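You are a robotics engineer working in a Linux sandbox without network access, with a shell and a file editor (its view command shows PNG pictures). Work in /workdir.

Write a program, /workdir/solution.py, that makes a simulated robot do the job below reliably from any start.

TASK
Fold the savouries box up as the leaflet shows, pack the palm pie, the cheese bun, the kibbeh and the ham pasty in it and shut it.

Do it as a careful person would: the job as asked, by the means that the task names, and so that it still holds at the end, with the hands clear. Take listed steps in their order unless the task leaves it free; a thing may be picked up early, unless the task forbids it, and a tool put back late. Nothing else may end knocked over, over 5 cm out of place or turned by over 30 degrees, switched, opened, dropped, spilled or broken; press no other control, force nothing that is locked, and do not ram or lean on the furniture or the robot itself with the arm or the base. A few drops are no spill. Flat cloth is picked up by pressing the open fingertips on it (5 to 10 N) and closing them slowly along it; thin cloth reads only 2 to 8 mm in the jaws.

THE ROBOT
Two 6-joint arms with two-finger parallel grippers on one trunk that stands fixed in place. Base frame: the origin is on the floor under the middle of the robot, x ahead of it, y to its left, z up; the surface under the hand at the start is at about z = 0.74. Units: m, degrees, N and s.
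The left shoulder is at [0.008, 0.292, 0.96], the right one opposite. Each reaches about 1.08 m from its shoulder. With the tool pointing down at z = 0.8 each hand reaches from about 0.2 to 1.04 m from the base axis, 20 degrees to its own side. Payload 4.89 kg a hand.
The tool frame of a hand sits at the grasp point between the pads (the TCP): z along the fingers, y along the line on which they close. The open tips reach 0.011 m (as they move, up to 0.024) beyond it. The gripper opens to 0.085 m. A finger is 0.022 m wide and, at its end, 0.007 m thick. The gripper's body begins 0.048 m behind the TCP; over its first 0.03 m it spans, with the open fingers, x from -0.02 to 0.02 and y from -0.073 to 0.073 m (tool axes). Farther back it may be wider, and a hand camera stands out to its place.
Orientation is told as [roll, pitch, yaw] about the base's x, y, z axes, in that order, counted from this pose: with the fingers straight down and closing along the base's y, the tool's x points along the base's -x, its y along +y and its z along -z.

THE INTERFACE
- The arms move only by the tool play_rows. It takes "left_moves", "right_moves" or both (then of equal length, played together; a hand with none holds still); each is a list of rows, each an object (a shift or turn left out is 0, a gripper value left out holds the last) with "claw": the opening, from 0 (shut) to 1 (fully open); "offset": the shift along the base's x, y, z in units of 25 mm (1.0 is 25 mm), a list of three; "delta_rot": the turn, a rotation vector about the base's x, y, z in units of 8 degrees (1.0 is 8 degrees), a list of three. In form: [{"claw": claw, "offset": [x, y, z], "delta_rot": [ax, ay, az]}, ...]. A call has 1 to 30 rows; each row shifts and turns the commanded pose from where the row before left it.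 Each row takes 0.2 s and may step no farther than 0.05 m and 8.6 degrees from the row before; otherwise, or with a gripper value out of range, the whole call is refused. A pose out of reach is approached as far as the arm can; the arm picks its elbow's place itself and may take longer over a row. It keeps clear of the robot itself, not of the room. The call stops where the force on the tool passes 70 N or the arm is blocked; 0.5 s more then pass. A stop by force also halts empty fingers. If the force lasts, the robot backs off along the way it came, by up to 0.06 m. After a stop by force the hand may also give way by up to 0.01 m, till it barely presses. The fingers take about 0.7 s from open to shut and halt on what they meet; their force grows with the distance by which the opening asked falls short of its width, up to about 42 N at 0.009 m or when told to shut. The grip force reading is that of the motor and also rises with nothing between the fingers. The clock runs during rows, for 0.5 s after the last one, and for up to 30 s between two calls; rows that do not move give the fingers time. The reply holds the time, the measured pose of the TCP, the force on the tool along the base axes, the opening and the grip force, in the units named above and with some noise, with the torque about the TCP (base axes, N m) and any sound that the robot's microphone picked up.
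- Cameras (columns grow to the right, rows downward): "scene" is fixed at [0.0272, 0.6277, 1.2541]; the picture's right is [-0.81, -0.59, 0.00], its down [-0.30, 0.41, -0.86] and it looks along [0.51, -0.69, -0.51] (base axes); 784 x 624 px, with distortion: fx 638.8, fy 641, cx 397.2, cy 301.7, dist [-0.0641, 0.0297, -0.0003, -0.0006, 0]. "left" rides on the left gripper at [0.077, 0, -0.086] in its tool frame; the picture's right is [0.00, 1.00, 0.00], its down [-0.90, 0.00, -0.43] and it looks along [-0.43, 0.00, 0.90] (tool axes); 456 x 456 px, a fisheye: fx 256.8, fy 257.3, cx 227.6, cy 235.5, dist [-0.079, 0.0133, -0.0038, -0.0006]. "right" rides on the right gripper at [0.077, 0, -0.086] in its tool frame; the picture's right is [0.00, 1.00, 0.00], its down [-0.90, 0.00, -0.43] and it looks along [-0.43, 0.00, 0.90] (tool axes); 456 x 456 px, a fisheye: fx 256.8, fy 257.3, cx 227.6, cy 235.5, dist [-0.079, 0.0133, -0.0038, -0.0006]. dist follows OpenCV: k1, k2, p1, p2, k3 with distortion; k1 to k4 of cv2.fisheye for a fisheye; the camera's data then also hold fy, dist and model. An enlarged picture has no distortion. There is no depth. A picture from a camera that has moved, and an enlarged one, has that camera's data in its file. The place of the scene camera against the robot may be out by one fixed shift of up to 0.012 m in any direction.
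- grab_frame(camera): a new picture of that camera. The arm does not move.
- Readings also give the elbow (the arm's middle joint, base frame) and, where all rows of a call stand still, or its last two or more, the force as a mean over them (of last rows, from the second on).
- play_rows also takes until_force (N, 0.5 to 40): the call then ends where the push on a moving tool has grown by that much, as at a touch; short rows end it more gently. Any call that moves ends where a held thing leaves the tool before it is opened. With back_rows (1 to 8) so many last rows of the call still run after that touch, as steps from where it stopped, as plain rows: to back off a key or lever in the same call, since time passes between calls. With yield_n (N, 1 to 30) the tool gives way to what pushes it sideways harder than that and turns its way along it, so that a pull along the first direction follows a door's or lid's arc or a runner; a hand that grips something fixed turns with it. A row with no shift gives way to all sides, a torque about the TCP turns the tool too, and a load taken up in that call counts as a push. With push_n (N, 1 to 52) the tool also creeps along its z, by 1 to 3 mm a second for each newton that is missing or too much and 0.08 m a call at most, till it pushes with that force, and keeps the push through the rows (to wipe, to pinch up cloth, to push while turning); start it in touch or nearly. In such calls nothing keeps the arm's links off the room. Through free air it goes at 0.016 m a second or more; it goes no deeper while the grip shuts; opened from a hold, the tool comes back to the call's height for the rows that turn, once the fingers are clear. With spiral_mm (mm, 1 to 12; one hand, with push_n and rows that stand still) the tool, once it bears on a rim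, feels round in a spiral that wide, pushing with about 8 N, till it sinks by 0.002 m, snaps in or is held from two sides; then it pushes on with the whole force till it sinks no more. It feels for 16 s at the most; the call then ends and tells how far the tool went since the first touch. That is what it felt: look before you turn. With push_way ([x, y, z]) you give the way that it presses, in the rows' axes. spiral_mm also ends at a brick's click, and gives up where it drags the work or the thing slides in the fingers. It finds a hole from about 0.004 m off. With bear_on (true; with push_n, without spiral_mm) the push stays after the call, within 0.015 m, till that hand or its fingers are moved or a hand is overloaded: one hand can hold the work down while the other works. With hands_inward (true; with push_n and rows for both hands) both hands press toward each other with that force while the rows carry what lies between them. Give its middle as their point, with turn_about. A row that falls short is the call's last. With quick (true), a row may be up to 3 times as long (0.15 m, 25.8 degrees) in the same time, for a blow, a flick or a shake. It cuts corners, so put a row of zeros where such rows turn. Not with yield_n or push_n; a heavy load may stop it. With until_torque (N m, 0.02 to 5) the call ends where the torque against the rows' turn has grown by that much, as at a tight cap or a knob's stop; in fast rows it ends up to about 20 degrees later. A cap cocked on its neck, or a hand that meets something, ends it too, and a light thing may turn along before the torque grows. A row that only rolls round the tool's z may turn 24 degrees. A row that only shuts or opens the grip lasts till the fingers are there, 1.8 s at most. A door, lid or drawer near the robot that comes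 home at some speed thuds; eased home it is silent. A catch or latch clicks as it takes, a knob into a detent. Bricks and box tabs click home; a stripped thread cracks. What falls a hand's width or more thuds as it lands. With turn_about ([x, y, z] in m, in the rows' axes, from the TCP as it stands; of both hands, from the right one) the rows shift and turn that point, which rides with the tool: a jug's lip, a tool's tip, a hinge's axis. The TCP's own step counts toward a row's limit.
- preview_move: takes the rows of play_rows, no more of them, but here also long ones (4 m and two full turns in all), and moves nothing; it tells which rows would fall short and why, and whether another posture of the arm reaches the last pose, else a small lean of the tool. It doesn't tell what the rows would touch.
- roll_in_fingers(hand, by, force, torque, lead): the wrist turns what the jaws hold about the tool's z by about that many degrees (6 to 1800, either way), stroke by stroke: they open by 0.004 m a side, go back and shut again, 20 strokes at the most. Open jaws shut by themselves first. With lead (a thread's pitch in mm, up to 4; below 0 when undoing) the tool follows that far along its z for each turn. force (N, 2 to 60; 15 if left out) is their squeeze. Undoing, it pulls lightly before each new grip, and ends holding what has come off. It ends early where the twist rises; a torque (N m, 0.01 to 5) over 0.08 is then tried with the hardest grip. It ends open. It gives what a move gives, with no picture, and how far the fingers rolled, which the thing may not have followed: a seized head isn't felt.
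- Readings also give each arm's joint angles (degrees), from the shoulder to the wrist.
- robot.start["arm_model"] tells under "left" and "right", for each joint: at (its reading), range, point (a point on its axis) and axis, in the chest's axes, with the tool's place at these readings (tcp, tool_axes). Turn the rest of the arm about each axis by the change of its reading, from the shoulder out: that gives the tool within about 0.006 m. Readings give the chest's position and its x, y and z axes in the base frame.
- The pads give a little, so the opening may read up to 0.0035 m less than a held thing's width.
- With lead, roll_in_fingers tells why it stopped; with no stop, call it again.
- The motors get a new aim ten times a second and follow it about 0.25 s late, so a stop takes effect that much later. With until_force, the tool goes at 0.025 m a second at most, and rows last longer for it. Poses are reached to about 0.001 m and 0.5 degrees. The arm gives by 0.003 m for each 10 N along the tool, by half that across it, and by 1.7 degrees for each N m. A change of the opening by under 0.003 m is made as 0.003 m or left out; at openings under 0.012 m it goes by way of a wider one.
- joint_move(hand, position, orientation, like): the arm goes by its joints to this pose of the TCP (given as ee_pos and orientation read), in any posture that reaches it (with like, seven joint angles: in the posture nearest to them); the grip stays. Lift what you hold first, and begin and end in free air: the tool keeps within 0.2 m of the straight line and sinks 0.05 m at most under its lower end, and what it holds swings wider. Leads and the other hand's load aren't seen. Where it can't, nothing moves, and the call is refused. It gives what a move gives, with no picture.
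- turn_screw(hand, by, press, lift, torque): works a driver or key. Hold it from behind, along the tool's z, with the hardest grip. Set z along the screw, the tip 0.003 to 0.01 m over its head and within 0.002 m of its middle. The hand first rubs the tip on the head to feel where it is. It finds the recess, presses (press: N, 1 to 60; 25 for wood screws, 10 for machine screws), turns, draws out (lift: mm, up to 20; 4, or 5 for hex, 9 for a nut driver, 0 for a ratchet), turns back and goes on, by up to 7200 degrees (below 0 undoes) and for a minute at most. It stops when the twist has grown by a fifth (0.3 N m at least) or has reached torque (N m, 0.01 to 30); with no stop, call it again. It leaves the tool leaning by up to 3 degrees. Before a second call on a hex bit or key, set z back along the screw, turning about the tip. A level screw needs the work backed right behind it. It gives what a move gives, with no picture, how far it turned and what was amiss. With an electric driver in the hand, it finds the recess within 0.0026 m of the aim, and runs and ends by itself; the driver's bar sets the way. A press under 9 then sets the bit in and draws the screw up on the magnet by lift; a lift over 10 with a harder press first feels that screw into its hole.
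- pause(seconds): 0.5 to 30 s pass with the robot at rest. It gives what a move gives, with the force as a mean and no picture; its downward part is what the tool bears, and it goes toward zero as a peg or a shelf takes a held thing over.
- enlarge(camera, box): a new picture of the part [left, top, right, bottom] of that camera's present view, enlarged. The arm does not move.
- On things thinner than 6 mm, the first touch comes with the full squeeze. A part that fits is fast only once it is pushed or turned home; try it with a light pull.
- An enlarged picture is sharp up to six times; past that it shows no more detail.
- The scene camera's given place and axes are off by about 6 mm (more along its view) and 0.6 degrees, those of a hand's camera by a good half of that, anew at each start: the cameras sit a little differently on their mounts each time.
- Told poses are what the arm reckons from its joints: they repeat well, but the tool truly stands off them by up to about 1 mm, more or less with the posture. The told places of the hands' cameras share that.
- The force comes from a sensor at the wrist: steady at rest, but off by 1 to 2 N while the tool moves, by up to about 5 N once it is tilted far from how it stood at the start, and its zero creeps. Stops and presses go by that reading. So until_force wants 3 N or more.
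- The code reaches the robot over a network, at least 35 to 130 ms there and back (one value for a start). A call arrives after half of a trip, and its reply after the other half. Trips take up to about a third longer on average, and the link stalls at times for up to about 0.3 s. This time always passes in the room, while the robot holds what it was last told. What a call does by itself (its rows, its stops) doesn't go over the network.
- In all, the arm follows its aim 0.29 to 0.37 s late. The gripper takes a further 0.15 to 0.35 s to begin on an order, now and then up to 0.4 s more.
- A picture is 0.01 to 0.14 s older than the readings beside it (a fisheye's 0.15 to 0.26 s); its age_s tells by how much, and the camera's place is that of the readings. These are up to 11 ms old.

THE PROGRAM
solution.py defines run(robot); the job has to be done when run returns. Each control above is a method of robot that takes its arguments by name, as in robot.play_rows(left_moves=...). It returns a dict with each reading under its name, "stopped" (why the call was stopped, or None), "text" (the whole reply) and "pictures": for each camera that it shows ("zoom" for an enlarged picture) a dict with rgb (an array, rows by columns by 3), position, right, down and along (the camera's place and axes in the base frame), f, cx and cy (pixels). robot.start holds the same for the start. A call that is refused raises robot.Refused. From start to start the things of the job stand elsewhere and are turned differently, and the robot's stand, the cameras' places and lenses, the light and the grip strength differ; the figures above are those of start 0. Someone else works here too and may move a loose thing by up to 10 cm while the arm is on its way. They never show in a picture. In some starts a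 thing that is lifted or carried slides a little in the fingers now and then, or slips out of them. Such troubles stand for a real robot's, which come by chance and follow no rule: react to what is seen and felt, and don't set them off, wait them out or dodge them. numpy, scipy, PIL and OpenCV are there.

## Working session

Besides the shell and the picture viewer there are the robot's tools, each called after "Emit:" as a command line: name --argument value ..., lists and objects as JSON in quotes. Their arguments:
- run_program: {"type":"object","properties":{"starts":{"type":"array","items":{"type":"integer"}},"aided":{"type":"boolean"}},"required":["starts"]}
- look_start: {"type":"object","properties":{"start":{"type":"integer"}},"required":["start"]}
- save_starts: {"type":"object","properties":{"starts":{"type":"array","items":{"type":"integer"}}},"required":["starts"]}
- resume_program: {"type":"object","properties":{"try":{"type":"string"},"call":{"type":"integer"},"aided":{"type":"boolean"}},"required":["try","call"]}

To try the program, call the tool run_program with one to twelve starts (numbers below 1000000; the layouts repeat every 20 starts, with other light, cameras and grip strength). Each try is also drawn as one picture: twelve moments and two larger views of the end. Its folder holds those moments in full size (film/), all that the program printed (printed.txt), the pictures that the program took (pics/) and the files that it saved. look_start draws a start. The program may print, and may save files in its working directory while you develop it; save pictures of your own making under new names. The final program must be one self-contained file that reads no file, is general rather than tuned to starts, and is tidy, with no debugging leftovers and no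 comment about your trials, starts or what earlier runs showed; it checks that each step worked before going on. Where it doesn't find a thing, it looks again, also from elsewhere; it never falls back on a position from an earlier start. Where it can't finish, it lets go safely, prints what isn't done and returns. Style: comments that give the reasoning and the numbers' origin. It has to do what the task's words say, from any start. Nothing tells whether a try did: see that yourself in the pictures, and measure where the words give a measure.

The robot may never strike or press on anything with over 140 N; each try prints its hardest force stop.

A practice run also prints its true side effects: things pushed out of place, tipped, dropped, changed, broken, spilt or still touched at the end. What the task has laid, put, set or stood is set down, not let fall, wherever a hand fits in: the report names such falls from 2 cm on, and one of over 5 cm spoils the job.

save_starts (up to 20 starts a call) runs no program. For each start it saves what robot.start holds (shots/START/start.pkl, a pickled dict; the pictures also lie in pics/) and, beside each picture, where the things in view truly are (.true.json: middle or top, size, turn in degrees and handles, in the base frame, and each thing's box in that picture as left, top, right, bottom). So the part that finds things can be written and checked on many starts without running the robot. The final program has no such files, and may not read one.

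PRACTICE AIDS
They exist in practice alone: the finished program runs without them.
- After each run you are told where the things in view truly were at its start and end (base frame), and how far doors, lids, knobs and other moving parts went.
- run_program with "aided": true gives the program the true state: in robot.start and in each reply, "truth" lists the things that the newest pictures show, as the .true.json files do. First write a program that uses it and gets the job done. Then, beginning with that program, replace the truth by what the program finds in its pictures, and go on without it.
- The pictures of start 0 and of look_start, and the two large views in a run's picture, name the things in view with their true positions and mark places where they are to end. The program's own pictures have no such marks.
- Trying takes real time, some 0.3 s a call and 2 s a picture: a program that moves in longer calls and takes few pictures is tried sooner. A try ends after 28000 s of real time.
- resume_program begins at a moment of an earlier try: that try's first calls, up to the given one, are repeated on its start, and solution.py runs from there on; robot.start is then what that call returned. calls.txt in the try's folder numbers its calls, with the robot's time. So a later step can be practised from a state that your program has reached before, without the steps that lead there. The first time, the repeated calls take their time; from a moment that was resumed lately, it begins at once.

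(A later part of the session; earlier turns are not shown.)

```bash
cd /workdir && cat src/c_vision*
```

```text
# ----------------------------------------------------------------------------------------------
# Seeing: the white card is told from the teal table by colour, and the model is laid on its edges.
# ----------------------------------------------------------------------------------------------

TEAL_STEP = 0.48  # log of (green + blue) / red is this much higher on the table than on the card
MOUNT_ERROR = {'scene': (6, 0.6), 'left': (4, 0.4), 'right': (4, 0.4)}  # from the task


class View:
    """A picture, its camera, and the correction of that camera's mount (shift and turn)."""

    def __init__(self, camera, picture, mount):
        self.camera, self.picture, self.mount = camera, picture, mount
        self.place = np.array(picture['position']) * 1000
        self.axes = np.stack([picture[k] for k in ('right', 'down', 'along')], 1)
        self.rgb = np.asarray(picture['rgb'], np.float32)
        red, cyan = self.rgb[..., 0] + 10, self.rgb[..., 1:].mean(2) + 10
        ratio, light = np.log(cyan / red), self.rgb.mean(2)
        # The table fills much of any picture, so it gives the colour cast and the exposure.
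        table = (ratio > 0.15) & (light > 50)
        if table.sum() < 500:
            table = light > 50
        level = np.percentile(ratio[table], 70)
        self.light = light / np.median(light[table])  # table 1, card 1.6, the hands under 0.5
        self.teal = (ratio - level) / TEAL_STEP + 1  # table 1, card 0, food and floor below
        blue = cv2.blur(np.log((self.rgb[..., 2] + 10) / (self.rgb[..., 1] + 10)), (3, 3))
        self.blue = blue - np.median(blue[table & (self.teal > 0.8)])  # the arms' caps are at 0.2
        self.bare = (self.teal > 0.68) & (self.light > 0.5) & (abs(self.blue) < 0.1)
        self.card = (abs(self.teal) < 0.45) & (self.light > 0.7)
        # Linear in the pixel values, and zero on card in any shade: blur leaves its edges in place.
        self.tint = cyan - red * np.exp(level - TEAL_STEP)
        # Change of shade and of colour from pixel to pixel, by columns and by rows, off the hands.
        shades = cv2.GaussianBlur(np.float32(np.dstack([np.log(self.light + 0.1), ratio])), (0, 0), 0.8)
        off_hands = cv2.dilate(cv2.morphologyEx(np.uint8(self.light < 0.45), cv2.MORPH_OPEN, np.ones((5, 5))), np.ones((9, 9))) == 0
        self.slopes = np.dstack(np.gradient(shades, axis=(1, 0))) * off_hands[..., None]

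    def project(self, points, mount=None):
        """Pixels of world points; those behind the lens or beyond its field fall off the picture."""
        mount = self.mount if mount is None else mount
        tilt = Rotation.from_rotvec(np.radians(mount[3:])).as_matrix()
        x, y, z = np.moveaxis(((points - self.place) @ self.axes - mount[:3]) @ tilt, -1, 0)
        k, off = self.picture['dist'], np.hypot(x, y) + 1e-9
        angle = np.minimum(np.arctan2(off, z), 1.2)
        if self.picture['model'] == 'fisheye':
            scale = angle * np.polyval([*k[3::-1], 1], angle ** 2) / off
            u, v = x * scale, y * scale
        else:
            u, v = x / off * np.tan(angle), y / off * np.tan(angle)
            r2 = np.minimum(u * u + v * v, 1.5)
            scale = np.polyval([k[4], k[1], k[0], 1], r2)
            u, v = (u * scale + 2 * k[2] * u * v + k[3] * (r2 + 2 * u * u),
                    v * scale + 2 * k[3] * u * v + k[2] * (r2 + 2 * v * v))
        p = self.picture
        return np.stack([p['f'] * u + p['cx'], p['fy'] * v + p['cy']], -1)

    def at(self, image, pixels):
        pixels = np.asarray(pixels, np.float32)
        return cv2.remap(image.astype(np.float32), pixels[..., 0], pixels[..., 1], cv2.INTER_LINEAR)

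    def cover(self, rings):
        """Mask of the pixels covered by flat polygons."""
        mask = np.zeros(self.light.shape, np.uint8)
        pixels = np.int32(np.round(self.project(np.vstack(rings)) * 8))
        for ring in np.split(pixels, np.cumsum([len(r) for r in rings])[:-1]):
            cv2.fillPoly(mask, [ring], 1, shift=3)
        return mask


def find_edges(view, box, reach):
    """Pair points on the model's silhouette with card-to-table edges up to `reach` pixels off.

    Gives the points (panel numbers and flat coordinates), the edges' pixels and their normals.
    """
    frames, found = box.frames(), []
    for number, name in enumerate(PANELS):
        axes, shift = frames[name]
        points, normals = RIMS[name]
        eye = (view.place - shift) @ axes
        for z, face in ((0, -Z), (CARD, Z)):
            # An edge is on a panel's silhouette if just one of the two faces it joins is seen.
            sight = eye - points - Z * z
            keep = (sight @ face > 0) != (np.sum(sight * normals, 1) > 0)
            flat, normal = points[keep] + Z * z, normals[keep]
            near = np.stack([flat, flat + np.cross(Z, normal), flat + normal + face], 1)
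            found.append((np.full(len(flat), number), flat, near @ axes.T + shift))
    numbers, flat, near = map(np.concatenate, zip(*found))
    pixel, along, outward = np.moveaxis(view.project(near), 1, 0)
    normal = (along - pixel)[:, ::-1] * (1, -1)
    normal *= np.sign(np.sum(normal * (outward - pixel), 1))[:, None]
    normal /= np.linalg.norm(normal, axis=1, keepdims=True) + 1e-9

    def profile(image, steps):
        return view.at(image, pixel[:, None] + normal[:, None] * steps[:, None])

    clear = profile(view.cover(box.faces()), vec(2, 3, 4.5)).max(1) < 0.5
    steps = np.arange(-reach - 3, reach + 3.1, 0.5)
    tint, teal, light = (profile(image, steps) for image in (view.tint, view.teal, view.light))
    inside, outside = slice(0, -12), slice(12, None)  # three pixels to either side of each place
    is_edge = ((teal[:, outside] > 0.65) & (teal[:, outside] - teal[:, inside] > 0.4)
               & (teal[:, inside] > -0.5) & (np.minimum(light[:, inside], light[:, outside]) > 0.5))
    rise = (tint[:, 8:-4] - tint[:, 4:-8]) * is_edge * (1 - 0.3 * abs(steps[6:-6]) / reach)
    best = rise.argmax(1)
    window = np.take_along_axis(tint, best[:, None] + np.arange(13), 1)
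    low, high = window[:, :2].mean(1), window[:, -2:].mean(1)
    share = np.clip((window - low[:, None]) / np.maximum(high - low, 1)[:, None], 0, 1)
    offset = steps[best + 6] + (0.5 - share).sum(1) * 0.5
    good = clear & (rise.max(1) > 8) & (best > 0) & (best < rise.shape[1] - 1)
    return numbers[good], flat[good], (pixel + normal * offset[:, None])[good], normal[good]


@dataclass
class Fit:
    box: Box
    edges: int  # how many edge points agree with it
    doubt: dict  # standard error of 'x', 'y', 'yaw' and of each crease that was left free


def fit_box(box, views, loose=(), slack=3, calibrate=False, reaches=(10, 5, 3, 2)):
    """Move the model, and bend its `loose` creases, till its silhouette lies on the edges seen.

    With `calibrate` the cameras' mounts are corrected along with it: a blank of known size, seen
    with the hand turned several ways, fixes all six errors of a mount.
    """
    mounts = {view.camera: view.mount for view in views} if calibrate else {}
    names = ['x', 'y', 'yaw', *loose]
    start = vec(box.x, box.y, box.yaw, *(box.bend.get(n, 0) for n in loose), *np.zeros(6 * len(mounts)))
    spread = vec(30, 30, 10, *[slack] * len(loose), *np.repeat([MOUNT_ERROR[c] for c in mounts], 3))
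    values = vec(*start[:len(names)], *np.ravel(list(mounts.values())))

    def unpack(v):
        return (Box(*v[:3], {**box.bend, **dict(zip(loose, v[3:]))}),
                dict(zip(mounts, v[len(names):].reshape(-1, 6))))

    def misses(v, edges):
        model, trial = unpack(v)
        frames = model.frames()
        axes, shifts = (np.array([frames[name][i] for name in PANELS]) for i in (0, 1))
        return np.concatenate([
            np.sum(normal * (view.project(np.einsum('nij,nj->ni', axes[n], flat) + shifts[n],
                                          trial.get(view.camera)) - pixel), 1)
            for view, (n, flat, pixel, normal) in zip(views, edges)])

    for reach in reaches:
        edges = [find_edges(view, unpack(values)[0], reach) for view in views]
        miss = misses(values, edges)
        slopes = np.stack([misses(values + step, edges) - miss for step in np.eye(len(values)) * 0.01], 1) * 100
        change = np.zeros(len(values))
        for _ in range(6):
            # Wrong pairs fade out. Neighbours share their errors, so each counts as 1.5 px.
            weight = 1 / (1 + ((miss + slopes @ change) / (reach / 3)) ** 2) ** 2 / 1.5 ** 2
            normal = slopes.T * weight @ slopes + np.diag(spread ** -2.0)
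            change = -np.linalg.solve(normal, slopes.T @ (weight * miss) + (values - start) / spread ** 2)
        values += change
        for camera, mount in unpack(values)[1].items():
            mounts[camera][:] = mount
    doubt = dict(zip(names, np.sqrt(np.diag(np.linalg.inv(normal)))))
    return Fit(unpack(values)[0], int(np.sum(abs(miss + slopes @ change) < 1)), doubt)


# A map of the table in cells of 4 mm, over all that the arms reach. Rows run along y.
CELL, CORNER = 4.0, vec(0, -800)
CELLS = np.stack([*np.meshgrid(np.arange(0, 1200, CELL), np.arange(-800, 1000, CELL)),
                  np.full((450, 300), TABLE)], -1)


def table_map(views):
    """For each cell, how many views show bare table there and how many something like card."""
    counts = np.zeros((2, *CELLS.shape[:2]), np.float32)
    for view in views:
        pixels = view.project(CELLS)
        counts += [view.at(mask, pixels) > 0.6 for mask in (view.bare, view.card)]
    return counts


def match_shape(evidence, rings, yaws):
    """Where a flat shape best covers +1 on the map and has -1 round it: score (1 at best), x, y, yaw."""
    size = int(max(np.linalg.norm(ring[:, :2], axis=1).max() for ring in rings) / CELL) + 6
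    padded = cv2.copyMakeBorder(np.float32(evidence), *[size] * 4, cv2.BORDER_CONSTANT)
    best = (-1, 0, 0, 0)
    for yaw in yaws:
        shape = np.zeros((2 * size + 1,) * 2, np.uint8)
        for ring in rings:
            corners = ring[:, :2] @ turn(Z, yaw)[:2, :2].T / CELL + size
            cv2.fillPoly(shape, [np.int32(np.round(corners))], 1)
        kernel = np.ones((9, 9), np.uint8)
        within, around = shape - cv2.erode(shape, kernel), cv2.dilate(shape, kernel) - shape
        pattern = 0.15 * shape / shape.sum() + 0.35 * within / within.sum() - 0.5 * around / around.sum()
        _, score, _, cell = cv2.minMaxLoc(cv2.matchTemplate(padded, np.float32(pattern), cv2.TM_CCORR))
        best = max(best, (score, *(CORNER + vec(*cell) * CELL), yaw))
    return best


def outline_evidence(view, rims, settled):
    """How well a picture shows each of many outlines (from Box.rims), in mm of clear edge.

    A raised panel often stands before other card or the floor. Its brown cut edge and its shade
    still show, so any kind of edge counts, but little where the `settled` panels account for it.
    """
    explained = np.zeros(view.light.shape, np.uint8)
    dashes = np.stack([settled[0] + (settled[1] - settled[0]) * mm for mm in (-2.5, 2.5)], 1)
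    cv2.polylines(explained, np.int32(np.round(view.project(dashes))), False, 1, 4)
    pixel, along = np.moveaxis(view.project(rims), 1, 0)
    length = np.linalg.norm(along - pixel, axis=-1) + 1e-9
    way = (along - pixel) / length[..., None]
    slopes = view.at(view.slopes, pixel).reshape(*length.shape, 2, 2)
    across, lengthwise = (np.linalg.norm(np.einsum('...i,...ij->...j', w, slopes), axis=-1)
                          for w in (way[..., ::-1] * (1, -1), way))
    edge = np.clip((across - lengthwise) / 0.06, 0, 1)
    evidence = edge * (1 - 0.7 * view.at(explained, pixel)) - (1 - edge) * view.at(view.bare, pixel)
    return np.sum(evidence * np.minimum(length, 1), 1) * 2.5


def sweep_creases(box, names, views):
    """Bend these creases, from the base outward, to where their panels' outlines show best.

    A narrow wall is easily mistaken, so four guesses are kept for the next panel to decide.
    """
    unknown, guesses, angles = [name for name in PANELS if name in names], [(0, box)], np.arange(-4, 125, 1.5)
    while unknown:
        name = unknown.pop(0)
        riders, adrift = [name], set(unknown)
        for other, panel in PANELS.items():
            if panel.parent in adrift:
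                adrift.add(other)
            elif panel.parent in riders and other not in adrift:
                riders.append(other)
        further = []
        for score, guess in guesses:
            rims = np.array([guess.bent({name: angle}).rims(riders) for angle in angles])
            settled = guess.rims([other for other in PANELS if other not in (*riders, *adrift)])
            worth = score + sum(outline_evidence(view, rims, settled) for view in views)
            # Where little is seen, the expected bend stands.
            worth -= 1.2 * np.minimum(abs(angles - box.bend.get(name, 0)), 40)
            peaks = np.flatnonzero(worth == maximum_filter1d(worth, 7))
            further += [(worth[i], guess.bent({name: angles[i]})) for i in peaks]
        guesses = sorted(further, key=lambda entry: -entry[0])[:4 if adrift else 1]
    return guesses[0][1]


def share_on_bare(box, views):
    """The share of the model that lies where the pictures show bare table: near 0 if it is right."""
    inside = [view.bare[cv2.erode(view.cover(box.faces()), np.ones((5, 5), np.uint8)) > 0] for view in views]
    return np.concatenate(inside + [[True]]).mean()


def search_box(box, view):
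    """Find the box anywhere on the table, from the shape that it hides as seen from one camera."""
    cast = [box.to_box(view.place + (ring - view.place) * (view.place[2] - TABLE) / (view.place[2] - ring[:, 2:]))
            for ring in box.faces()]
    bare, card = table_map([view])
    return Box(*match_shape(card - bare, cast, box.yaw + np.arange(-60, 61, 4))[1:], box.bend)


def oblong(half_x, half_y):
    return vec(half_x, half_y) * [(1, 1), (-1, 1), (-1, -1), (1, -1)]


class Room:
    """What limits the work: the table's edges, the tray, and the leaflet leaning on its stand."""
    TRAY = 90, 90, 36  # half sizes, and the height with the food on it
    LEAFLET = 96.5, 210, 265  # its board rises from the edge at -x and leans back 1 in 2

    def __init__(self):
        self.edges = self.tray = self.leaflet = None

    def update(self, views, box):
        """Whatever these views do not show well stays where it was last seen."""
        taken = np.zeros(CELLS.shape[:2], np.uint8)
        for ring in box.faces():
            cv2.fillPoly(taken, [np.int32((ring[:, :2] - CORNER) / CELL)], 1)
        if self.edges is None:
            # The table is the hull of the bare patch round the box, as the hands see it from above.
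            bare = np.uint8(table_map([v for v in views if v.camera in HANDS])[0] > 0)
            bare = cv2.morphologyEx(bare, cv2.MORPH_OPEN, np.ones((3, 3), np.uint8))
            labels = cv2.connectedComponents(bare | cv2.dilate(taken, np.ones((7, 7), np.uint8)))[1]
            self.edges = ConvexHull(CELLS[(labels == labels[taken > 0][0]) & (bare > 0)][:, :2]).equations
        # A cell that any view shows bare is free, whatever hides it from the others.
        bare, card = table_map(views)
        evidence = np.where(bare + taken > 0, -1, np.sign(card)) * (self.on_table(CELLS) > 0)
        score, *pose = match_shape(evidence, [oblong(*self.TRAY[:2])], range(-45, 45, 3))
        if score > 0.6:
            self.tray = Box(*pose)
        score, *pose = match_shape(evidence, [oblong(*self.LEAFLET[:2])], range(-90, 90, 2))
        if score > 0.45:
            self.leaflet = Box(*pose)
            if self.leaflet.to_box(box.origin)[0] > 0:
                self.leaflet.yaw += 180

    def on_table(self, points):
        """How far inside the table's edges points are."""
        return -np.max(points[..., :2] @ self.edges[:, :2].T + self.edges[:, 2], -1)

    def clearance(self, points):
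        """How far points are from the tray and the leaflet."""
        x, y, z = np.moveaxis(self.tray.to_box(points), -1, 0)
        tray = np.maximum(np.maximum(abs(x), abs(y)) - self.TRAY[0], z - self.TRAY[2])
        x, y, z = np.moveaxis(self.leaflet.to_box(points), -1, 0)
        deep, wide, high = self.LEAFLET
        return np.minimum(tray, np.max([z / 2 - x - deep, x - deep, abs(y) - wide, z - high], 0))


# Typical (teal, blue, light) of each thing in the pictures, measured with the table as reference.
COLOURS = {'table': (1, 0, 1), 'card': (0, -0.03, 1.5), 'shade': (0, 0, 0.75), 'hand': (0, 0, 0.3),
           'orange': (-1.4, -0.8, 0.95), 'yellow': (-0.57, -0.38, 1.35), 'brown': (-1.06, -0.27, 0.48)}


@dataclass(frozen=True)
class Food:
    name: str
    colour: str
    length: float
    width: float
    waist: float  # the height above its foot at which it is widest
    touch: float  # the opening at which the pads first meet it
    slot: tuple  # x, y and the way of its long axis in the box

    @property
    def round(self):
        return self.length < self.width + 5


# The slots leave 9 mm between the things, the opened fingers and the room that wings and flap take.
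FOODS = (Food('palm pie', 'orange', 54, 53, 21, 51, (27, -23, 47)),
         Food('cheese bun', 'yellow', 45, 45, 14, 43.5, (25, 35, 75)),
         Food('kibbeh', 'brown', 62, 33, 14, 32.7, (-33, -32, 52)),
         Food('ham pasty', 'orange', 62, 37, 10, 36.8, (-32, 30, 51)))


def colour_masks(view):
    seen = np.stack([view.teal, 1.5 * view.blue, np.log(view.light + 0.02)], -1)
    typical = [(teal, 1.5 * blue, np.log(light)) for teal, blue, light in COLOURS.values()]
    nearest = np.argmin([np.sum((seen - colour) ** 2, -1) for colour in typical], 0)
    return {name: nearest == number for number, name in enumerate(COLOURS)}


def find_food(view, food, foot, room):
    """Where a thing whose foot is at this height lies, with x along its length; None if not seen."""
    mask, level = colour_masks(view)[food.colour], Z * (foot + food.waist)
    evidence = (2 * view.at(mask, view.project(CELLS + level)) - 1) * (room.on_table(CELLS) > 0)
    half = vec(food.length, food.width) / 2
    score, *pose = match_shape(evidence, [np.stack(cs(np.arange(0, 360, 15)), 1) * half],
                               [0] if food.round else range(0, 180, 15))
    if score < 0.55:
        return None
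    place = Box(*pose)
    grid = np.stack([*np.mgrid[-42:43, -42:43], np.zeros((85, 85))], -1)
    within = np.sum((grid[..., :2] / (half + 7)) ** 2, -1) < 1
    for _ in range(3):
        points = place.to_world(grid) + level
        points = points[within & (view.at(mask, view.project(points)) > 0.5)][:, :2]
        spreads, axes = np.linalg.eigh(np.cov(points.T))
        place = Box(*points.mean(0), np.degrees(np.arctan2(axes[1, 1], axes[0, 1])))
    # An ellipse is four standard deviations across. Its width tells the pasty from the pie.
    return place if abs(4 * np.sqrt(spreads[0]) - food.width) < 8 else None
```

```bash
cd /workdir && cat src/e_paths*
```

```text
# ----------------------------------------------------------------------------------------------
# The fingers' paths for each fold, in the box frame.
#
# The card is light, so one hand presses it to the table while the other folds. A crease gives at
# about 0.18 N m and springs back to about 0.62 * (the angle it was bent to - 15), so each is bent
# well past where it has to stay. The front hand works from the -y end, the back hand from +y.
# ----------------------------------------------------------------------------------------------

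FRONT, BACK = -1, 1
RISE = Way(above=125)  # with the TCP this high the fingertips pass over the walls


def park(end, away=0):
    """Above its own end of the box, where a hand's camera sees all of it."""
    return [Way(above=170), Way(vec(0, {FRONT: -140 - away, BACK: 260}[end], 190), tool(Y * end), OPEN)]


@dataclass(eq=False)
class Hold:
    """Shut fingers pressed on the card at x = 0, with the wrist leaning out of the other's way."""
    y: float
    end: int
    lean: float
    camera: np.ndarray
    press: float = 42

    def at(self, z, **pace):
        return tip_at((0, self.y, CARD + z), tool(self.camera, Y * self.end, self.lean), 0, **pace)

    def path(self):
        return [self.at(125), self.at(15), self.at(5), self.at(-5, step=7)]


SIDE_HOLDS = {end: Hold(45 * end, end, 22, Y * end) for end in (FRONT, BACK)}
BACK_HOLD = Hold(45, BACK, 30, -X)  # edgewise, to pass between the two back ears
LID_HOLD, BASE_HOLD = Hold(165, FRONT, 22, -Y), Hold(0, FRONT, 15, -Y, 35)


@dataclass
class Lever:
    """A panel that lies flat, to be raised by the pad of the outer finger.

    No finger gets under card on a table. The pad is pressed against the panel's edge instead, hard
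    enough for friction to carry the edge up. The crease then stays bent a little, and there is
    room to push from beneath.
    """
    name: object
    crease: np.ndarray
    out: np.ndarray
    length: float
    camera: np.ndarray
    width: float = 47  # keeps the other finger, which the lean lifts, off the card

    def pad(self, r, z, lean=6, **pace):
        """The pad's tip `r` outside the crease and `z` above the table."""
        return tip_at(self.crease + self.out * r + Z * z, tool(self.camera, self.out, lean), self.width,
                      self.out, **pace)

    def hover(self):
        return self.pad(self.length + 8, 130)

    def press_edge(self, depth):
        edge = self.length
        return [RISE, self.hover(), self.pad(edge + 8, 12), self.pad(edge + 8, 4),
                self.pad(edge + 7, -0.7, rows=2), self.pad(edge - depth, -0.7, step=5)]

    def lift(self, top, squeeze, z):
        """Carry the edge round the crease, aiming `squeeze` inside its circle and a little ahead."""
        return [self.pad((self.length - squeeze - min(1.5, a / 6)) * cs(a)[0],
                         z + (self.length - squeeze * 0.8) * cs(a)[1] + min(1.5, a * 0.35))
                for a in np.arange(0, top + 0.1, 2.5)]

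    def get_under(self, top):
        edge = self.length
        return [self.pad(edge * cs(top)[0] + 8, edge * cs(top)[1] + 1, rows=2),
                self.pad(edge + 5, edge * cs(top)[1] * 0.6), self.pad(edge + 5, 2.5, rows=2), self.pad(edge, 2.5)]

    def bend(self, angle, raised=0, **pace):
        """Where the pad holds the panel at an angle: first under its edge, then tip on its back."""
        c, s = cs(angle)
        if angle < 84:
            below, lead = np.interp(angle, (10, 84), (7, 10)), np.interp(angle, (10, 45, 75), (4, 3, 0))
            r, z = self.length * c + 1.5 * s - lead - 0.1 * below, 1.5 + self.length * s - below
        else:
            r, z = (self.length - 9) * c + 1.5 * s, 1.5 + (self.length - 9) * s - 1.5 * c
        return self.pad(r, z + raised, **pace)

    def push_over(self, peak):
        return [self.bend(a) for a in (*range(10, 45, 5), *range(45, peak - 3, 9), peak)]

    def push_again(self, rest, peak, dwell):
        """Bend a panel that stands at `rest` once more, and hold it there: the crease creeps."""
        first = int(np.clip(rest - 25, 10, 70))
        return [RISE, self.bend(first, 100), self.bend(first, 20), self.bend(first, step=10),
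                *[self.bend(a) for a in range(first + 8, peak - 6, 9)], self.bend(peak, rows=3), Way(rows=dwell)]

    def let_back(self, peak):
        return [*[self.bend(a) for a in np.arange(peak - 15, 0.62 * peak - 35, -15)], Way(by=Z * 30), RISE]

    def outline(self, peak):
        return self.press_edge(8) + self.push_over(peak)


def side_lever(sx, end):
    return Lever(('side', sx), vec(HALF * sx, 35 * end, 0), X * sx, WALL, Y * end)


def wing_lever(sx):
    return Lever(('wing', sx), vec(LID_HALF * sx, 240, 0), X * sx, 46, Y)


FLAP_LEVER = Lever('flap', vec(0, LID_END, 0), Y, 45.4, -X)
INNER_LEVER = Lever('inner wall', vec(0, -138, 0), -Y, 56, X)
FRONT_LEVER = Lever('front wall', vec(0, -HALF, 0), -Y, 112.4, X)
LID_LEVER = Lever('lid', vec(0, HALF, 0), Y, 207.9, -X, OPEN)


def ear_path(sx, sy, side=62):
    """Sweep an ear in with the back of the inner finger, then pinch it flat against its side.

    The push is low down and far out on the ear. Else the side, whose crease is already broken,
    would give way instead.
    """
    def at(inward, along, width, z=20, lean=8, **pace):
        leaning = turn(np.cross(Z, X * sx), lean) @ vec(-inward * sx, along * sy, z)
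        return tip_at(vec(HALF * sx, EAR * sy, 1.5) + leaning, tool(Y * sy, X * sx, lean), width, -X * sx, **pace)

    # It starts upright and nearly shut, which keeps the wrist close to the box. The fingers lag
    # behind the arm, so they get time wherever the opening changes.
    clear = -WALL * cs(side)[0] - 21
    return [RISE, at(clear, 52, 14, 110, 0), Way(rows=2), at(clear, 52, 14, 25, 0), at(clear, 52, 14, 12, 0),
            at(-14, 52, 14, 9, step=10), at(2, 51, 14, 8, step=8), at(15, 43, 14, 10, step=8),
            at(22, 32, 14, 16, step=8), at(22, 28, 50, rows=4), Way(rows=4), at(24, -24, 50, step=10),
            Way(rows=2), at(10.5, -26, 12, rows=4), Way(rows=4),
            at(24, -24, 50, rows=4), at(24, -24, 50, 70, step=20), RISE]


def front_chain(wall, top, inner, r=52.5):
    """(Outward, up) from the front crease to a point `r` along the inner wall, at these bends."""
    return vec(0, 1.5) + 53 * vec(*cs(wall)) + 6.9 * vec(*cs(wall + top)) + r * vec(*cs(wall + top + inner))


def raise_front_path():
    """Push the lifted inner wall round till the front wall, which follows it, stands up."""
    def at(wall, rest, below, push):
        c, s = cs(wall + rest)
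        if wall + rest < 90:
            r, z = front_chain(wall, 0.4 * rest, 0.6 * rest) - vec(0.1, 1) * below
        else:
            r, z = front_chain(wall, 0.4 * rest, 0.6 * rest, 52.5 - below)
        return FRONT_LEVER.pad(r + 1.5 * s - 0.4 * push + 1, z - 1.5 * c)

    pad, edge = FRONT_LEVER.pad, FRONT_LEVER.length + 1
    return [pad(106, 40, rows=2), pad(edge + 3, 24), pad(edge + 5, 2.5, rows=2), pad(edge, 2.5),
            *[at(0, a, np.interp(a, (10, 50), (7, 13)), np.interp(a, (10, 50), (10, 4))) for a in range(10, 56, 5)],
            Way(rows=2), *[at(a, 55 - 0.1 * a, 13, 3) for a in range(4, 21, 4)],
            *[at(a, 55 - 0.2 * a, 13, 3) for a in range(25, 46, 5)],
            *[at(a, 55 - 0.25 * a, 13 + 0.2 * (a - 45), 2) for a in range(52, 95, 7)]]


def crease_top_path():
    """Lean the front wall in on the ears and push just above its top, to break the upper crease."""
    def at(wall, top, inner, r, push=0, **pace):
        behind = vec(*cs(wall + top + inner + 90)) * (1.5 - 0.4 * push)
        return FRONT_LEVER.pad(*(front_chain(wall, top, inner, r) - behind), 16, **pace)

    return [at(75, 3, 25, 30, step=10), at(75, 3, 25, 10, step=10), at(85, 5, 25, 9), at(95, 6, 28, 9),
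            at(103, 8, 30, 9, 3), at(109, 12, 34, 9, 8), Way(rows=3),
            at(109, 22, 36, 10, 10), at(109, 32, 36, 12, 10), at(109, 42, 36, 14, 9), Way(rows=3),
            at(109, 52, 34, 16, 8), at(109, 62, 32, 18, 7), at(109, 70, 30, 20, 6), Way(rows=6),
            at(100, 55, 25, 20), at(85, 45, 20, 20), at(70, 35, 18, 20), at(55, 25, 15, 20), at(40, 25, 15, 20),
            Way(by=Z * 70), Way(above=150)]


def nudge_path(sx, reach=88):
    """Push a side in again: the ears and the front wall have spread it."""
    def at(x, z, **pace):
        return tip_at((x * sx, -30, z), tool(-Y), 0, **pace)
    return [RISE, at(130, 115), at(130, 38), at(reach, 38, step=12), Way(rows=3), at(125, 38, step=12), at(125, 115)]


def brace_path():
    """Stand both sides upright by pressing down on the bevels of the two back ears at once."""
    def at(angle, dz, **pace):
        c, s = cs(angle)
        x, z = HALF + 47.2 * c - 48 * s, 1.5 + 47.2 * s + 48 * c
        return tip_at((0, EAR, z + dz), tool(Y), min(OPEN, 2 * (x - 7)), **pace)

    return [RISE, at(73, 50), at(73, 8), at(73, 0, step=4), *[at(a, -2) for a in range(75, 88, 3)],
            at(90, -3), at(92, -10, rows=3), Way(rows=2)]


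def roll_path():
    """Take the front wall between the fingers and close them, rolling the inner wall down inside."""
    def at(r, z, lean, width, finger=-Y, **pace):
        return tip_at((0, -HALF - r, z), tool(X, -Y, lean), width, finger, **pace)

    def span(wall, top, inner, down, r, **pace):
        # The outer tip on the front wall, `down` from its top; the inner tip on the inner wall.
        outer = vec(0, 1.5) + (53 - down) * vec(*cs(wall)) + 1.5 * vec(*cs(wall - 90))
        gap = front_chain(wall, top, inner, r) + 1.5 * vec(*cs(wall + top + inner - 90)) - outer
        return at(*outer, np.degrees(np.arctan2(gap[1], -gap[0])), np.hypot(*gap), **pace)

    def pinch(y, z, lean):
        # The inner tip at (y, z) from the front crease, the outer pad on the wall's top edge.
        return at(-y, z, -lean, (y + 1.5) * cs(lean)[0] + (54.5 - z) * cs(lean)[1], Y, rows=2)

    return [Way(above=150), at(85, 120, 35, 38), at(75, 40, 35, 38), at(50, 43, 35, 38, step=8),
            span(70, 45, 25, 2, 30, step=6), span(80, 58, 25, 6, 30, rows=2), span(87, 75, 25, 10, 30, rows=2),
            Way(rows=3), span(90, 90, 20, 14, 31, rows=2), span(90, 90, 32, 19, 32, rows=2),
            pinch(31.3, 32.2, 2), pinch(26.7, 28, 7), pinch(22.2, 25.2, 10), Way(rows=3),
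            pinch(19.5, 25.3, 8.5), pinch(16.8, 25.5, 7), pinch(14.7, 26, 5), pinch(12.7, 26.3, 3.5), Way(rows=4),
            pinch(10, 26.8, 1.5), pinch(8, 27, 0), Way(rows=5), at(-3.3, 27, 0, 5, None, rows=4), Way(rows=2)]


def seat_way(z, x=-55, y=-77, **pace):
    """Shut fingers on the top of the front wall, beside the hand that pinches it."""
    return tip_at((x, y, z), tool(-X, -X, 30), 0, **pace)


def seat_path():
    return [Way(by=Z * 20, step=8), RISE, tip_at((-50, 70, 105), tool(-X), 0), seat_way(78, -58, -10),
            seat_way(70), seat_way(56, step=4), seat_way(50, step=3), Way()]


def lid_way(angle, squeeze=0, z=0):
    """The pad on the lid's far edge while lid and back wall turn as one."""
    c, s = cs(angle)
    radius = LID_LEVER.length - squeeze * np.interp(angle, (15, 40), (1, 0))
    return LID_LEVER.pad(radius * c + 1.5 * s, z + radius * s - np.interp(angle, (10, 30, 90), (0, 3, 12)))


def lid_edge_path():
    """Come down beyond the raised flap, then slide in under it to the lid's far edge."""
    pad, edge = LID_LEVER.pad, LID_LEVER.length
    return [RISE, pad(edge + 42, 110), pad(edge + 42, 20), pad(edge + 42, 4, step=8), pad(edge + 10, 4, step=8),
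            pad(edge + 8, -0.5, rows=2), pad(edge - 5, -0.5, step=5)]


def back_wall_path():
    """Get behind the half-raised lid, run down its back and push the back wall itself upright."""
    def at(y, z, lean=0, **pace):
        return tip_at((0, y + 11, z), tool(Y, Y, lean), 40, **pace)

    return [Way(above=170), at(310, 170), at(325, 40), at(275, 45, step=10),
            *[at(HALF + 203 * cs(a)[0], 203 * cs(a)[1] - 25) for a in range(30, 79, 6)],
            at(122, 140, 15, step=10), at(124, 90, 22, step=10), at(128, 25, 22, step=10),
            at(100, 25, 22, step=6), at(88, 32, 18, step=4), at(81, 38, 15, step=3), Way(rows=12),
            at(95, 35, 18, step=5), at(170, 50, 18, step=12), at(240, 70, 10, step=15), at(260, 170)]


def front_way(y, z, lean, **pace):
    """The front hand, wide open, with the sides of its fingertips toward the box."""
    c, s = cs(lean)
    return tip_at((0, y - 11 * c, z - 11 * s), tool(-Y, -Y, lean), 70, **pace)


def straddle_way(lid, back=1, z=40, **pace):
    """The back hand astride the rear corner: one tip on the back wall, the other on the lid."""
    c, s = cs(lid)
    lean = 90 - lid + np.degrees(np.arcsin((1.5 * (1 - c) + (54.7 - z) * s) / OPEN))
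    return tip_at((0, HALF + 1.5 + back, z), tool(-X, Y, lean), OPEN, Y, **pace)


def straddle_path():
    return [straddle_way(48, 170, 120), straddle_way(48, 150), straddle_way(48, 100, step=12),
            straddle_way(48, 30, step=8), straddle_way(48, step=6)]


def side_grip_way(sx, end, z=22, width=2, **pace):
    """Fingers round the middle of a raised side: the one handle that the flat card offers."""
    return tip_at((HALF * sx, -10, z), tool(Y * end), width, **pace)
```

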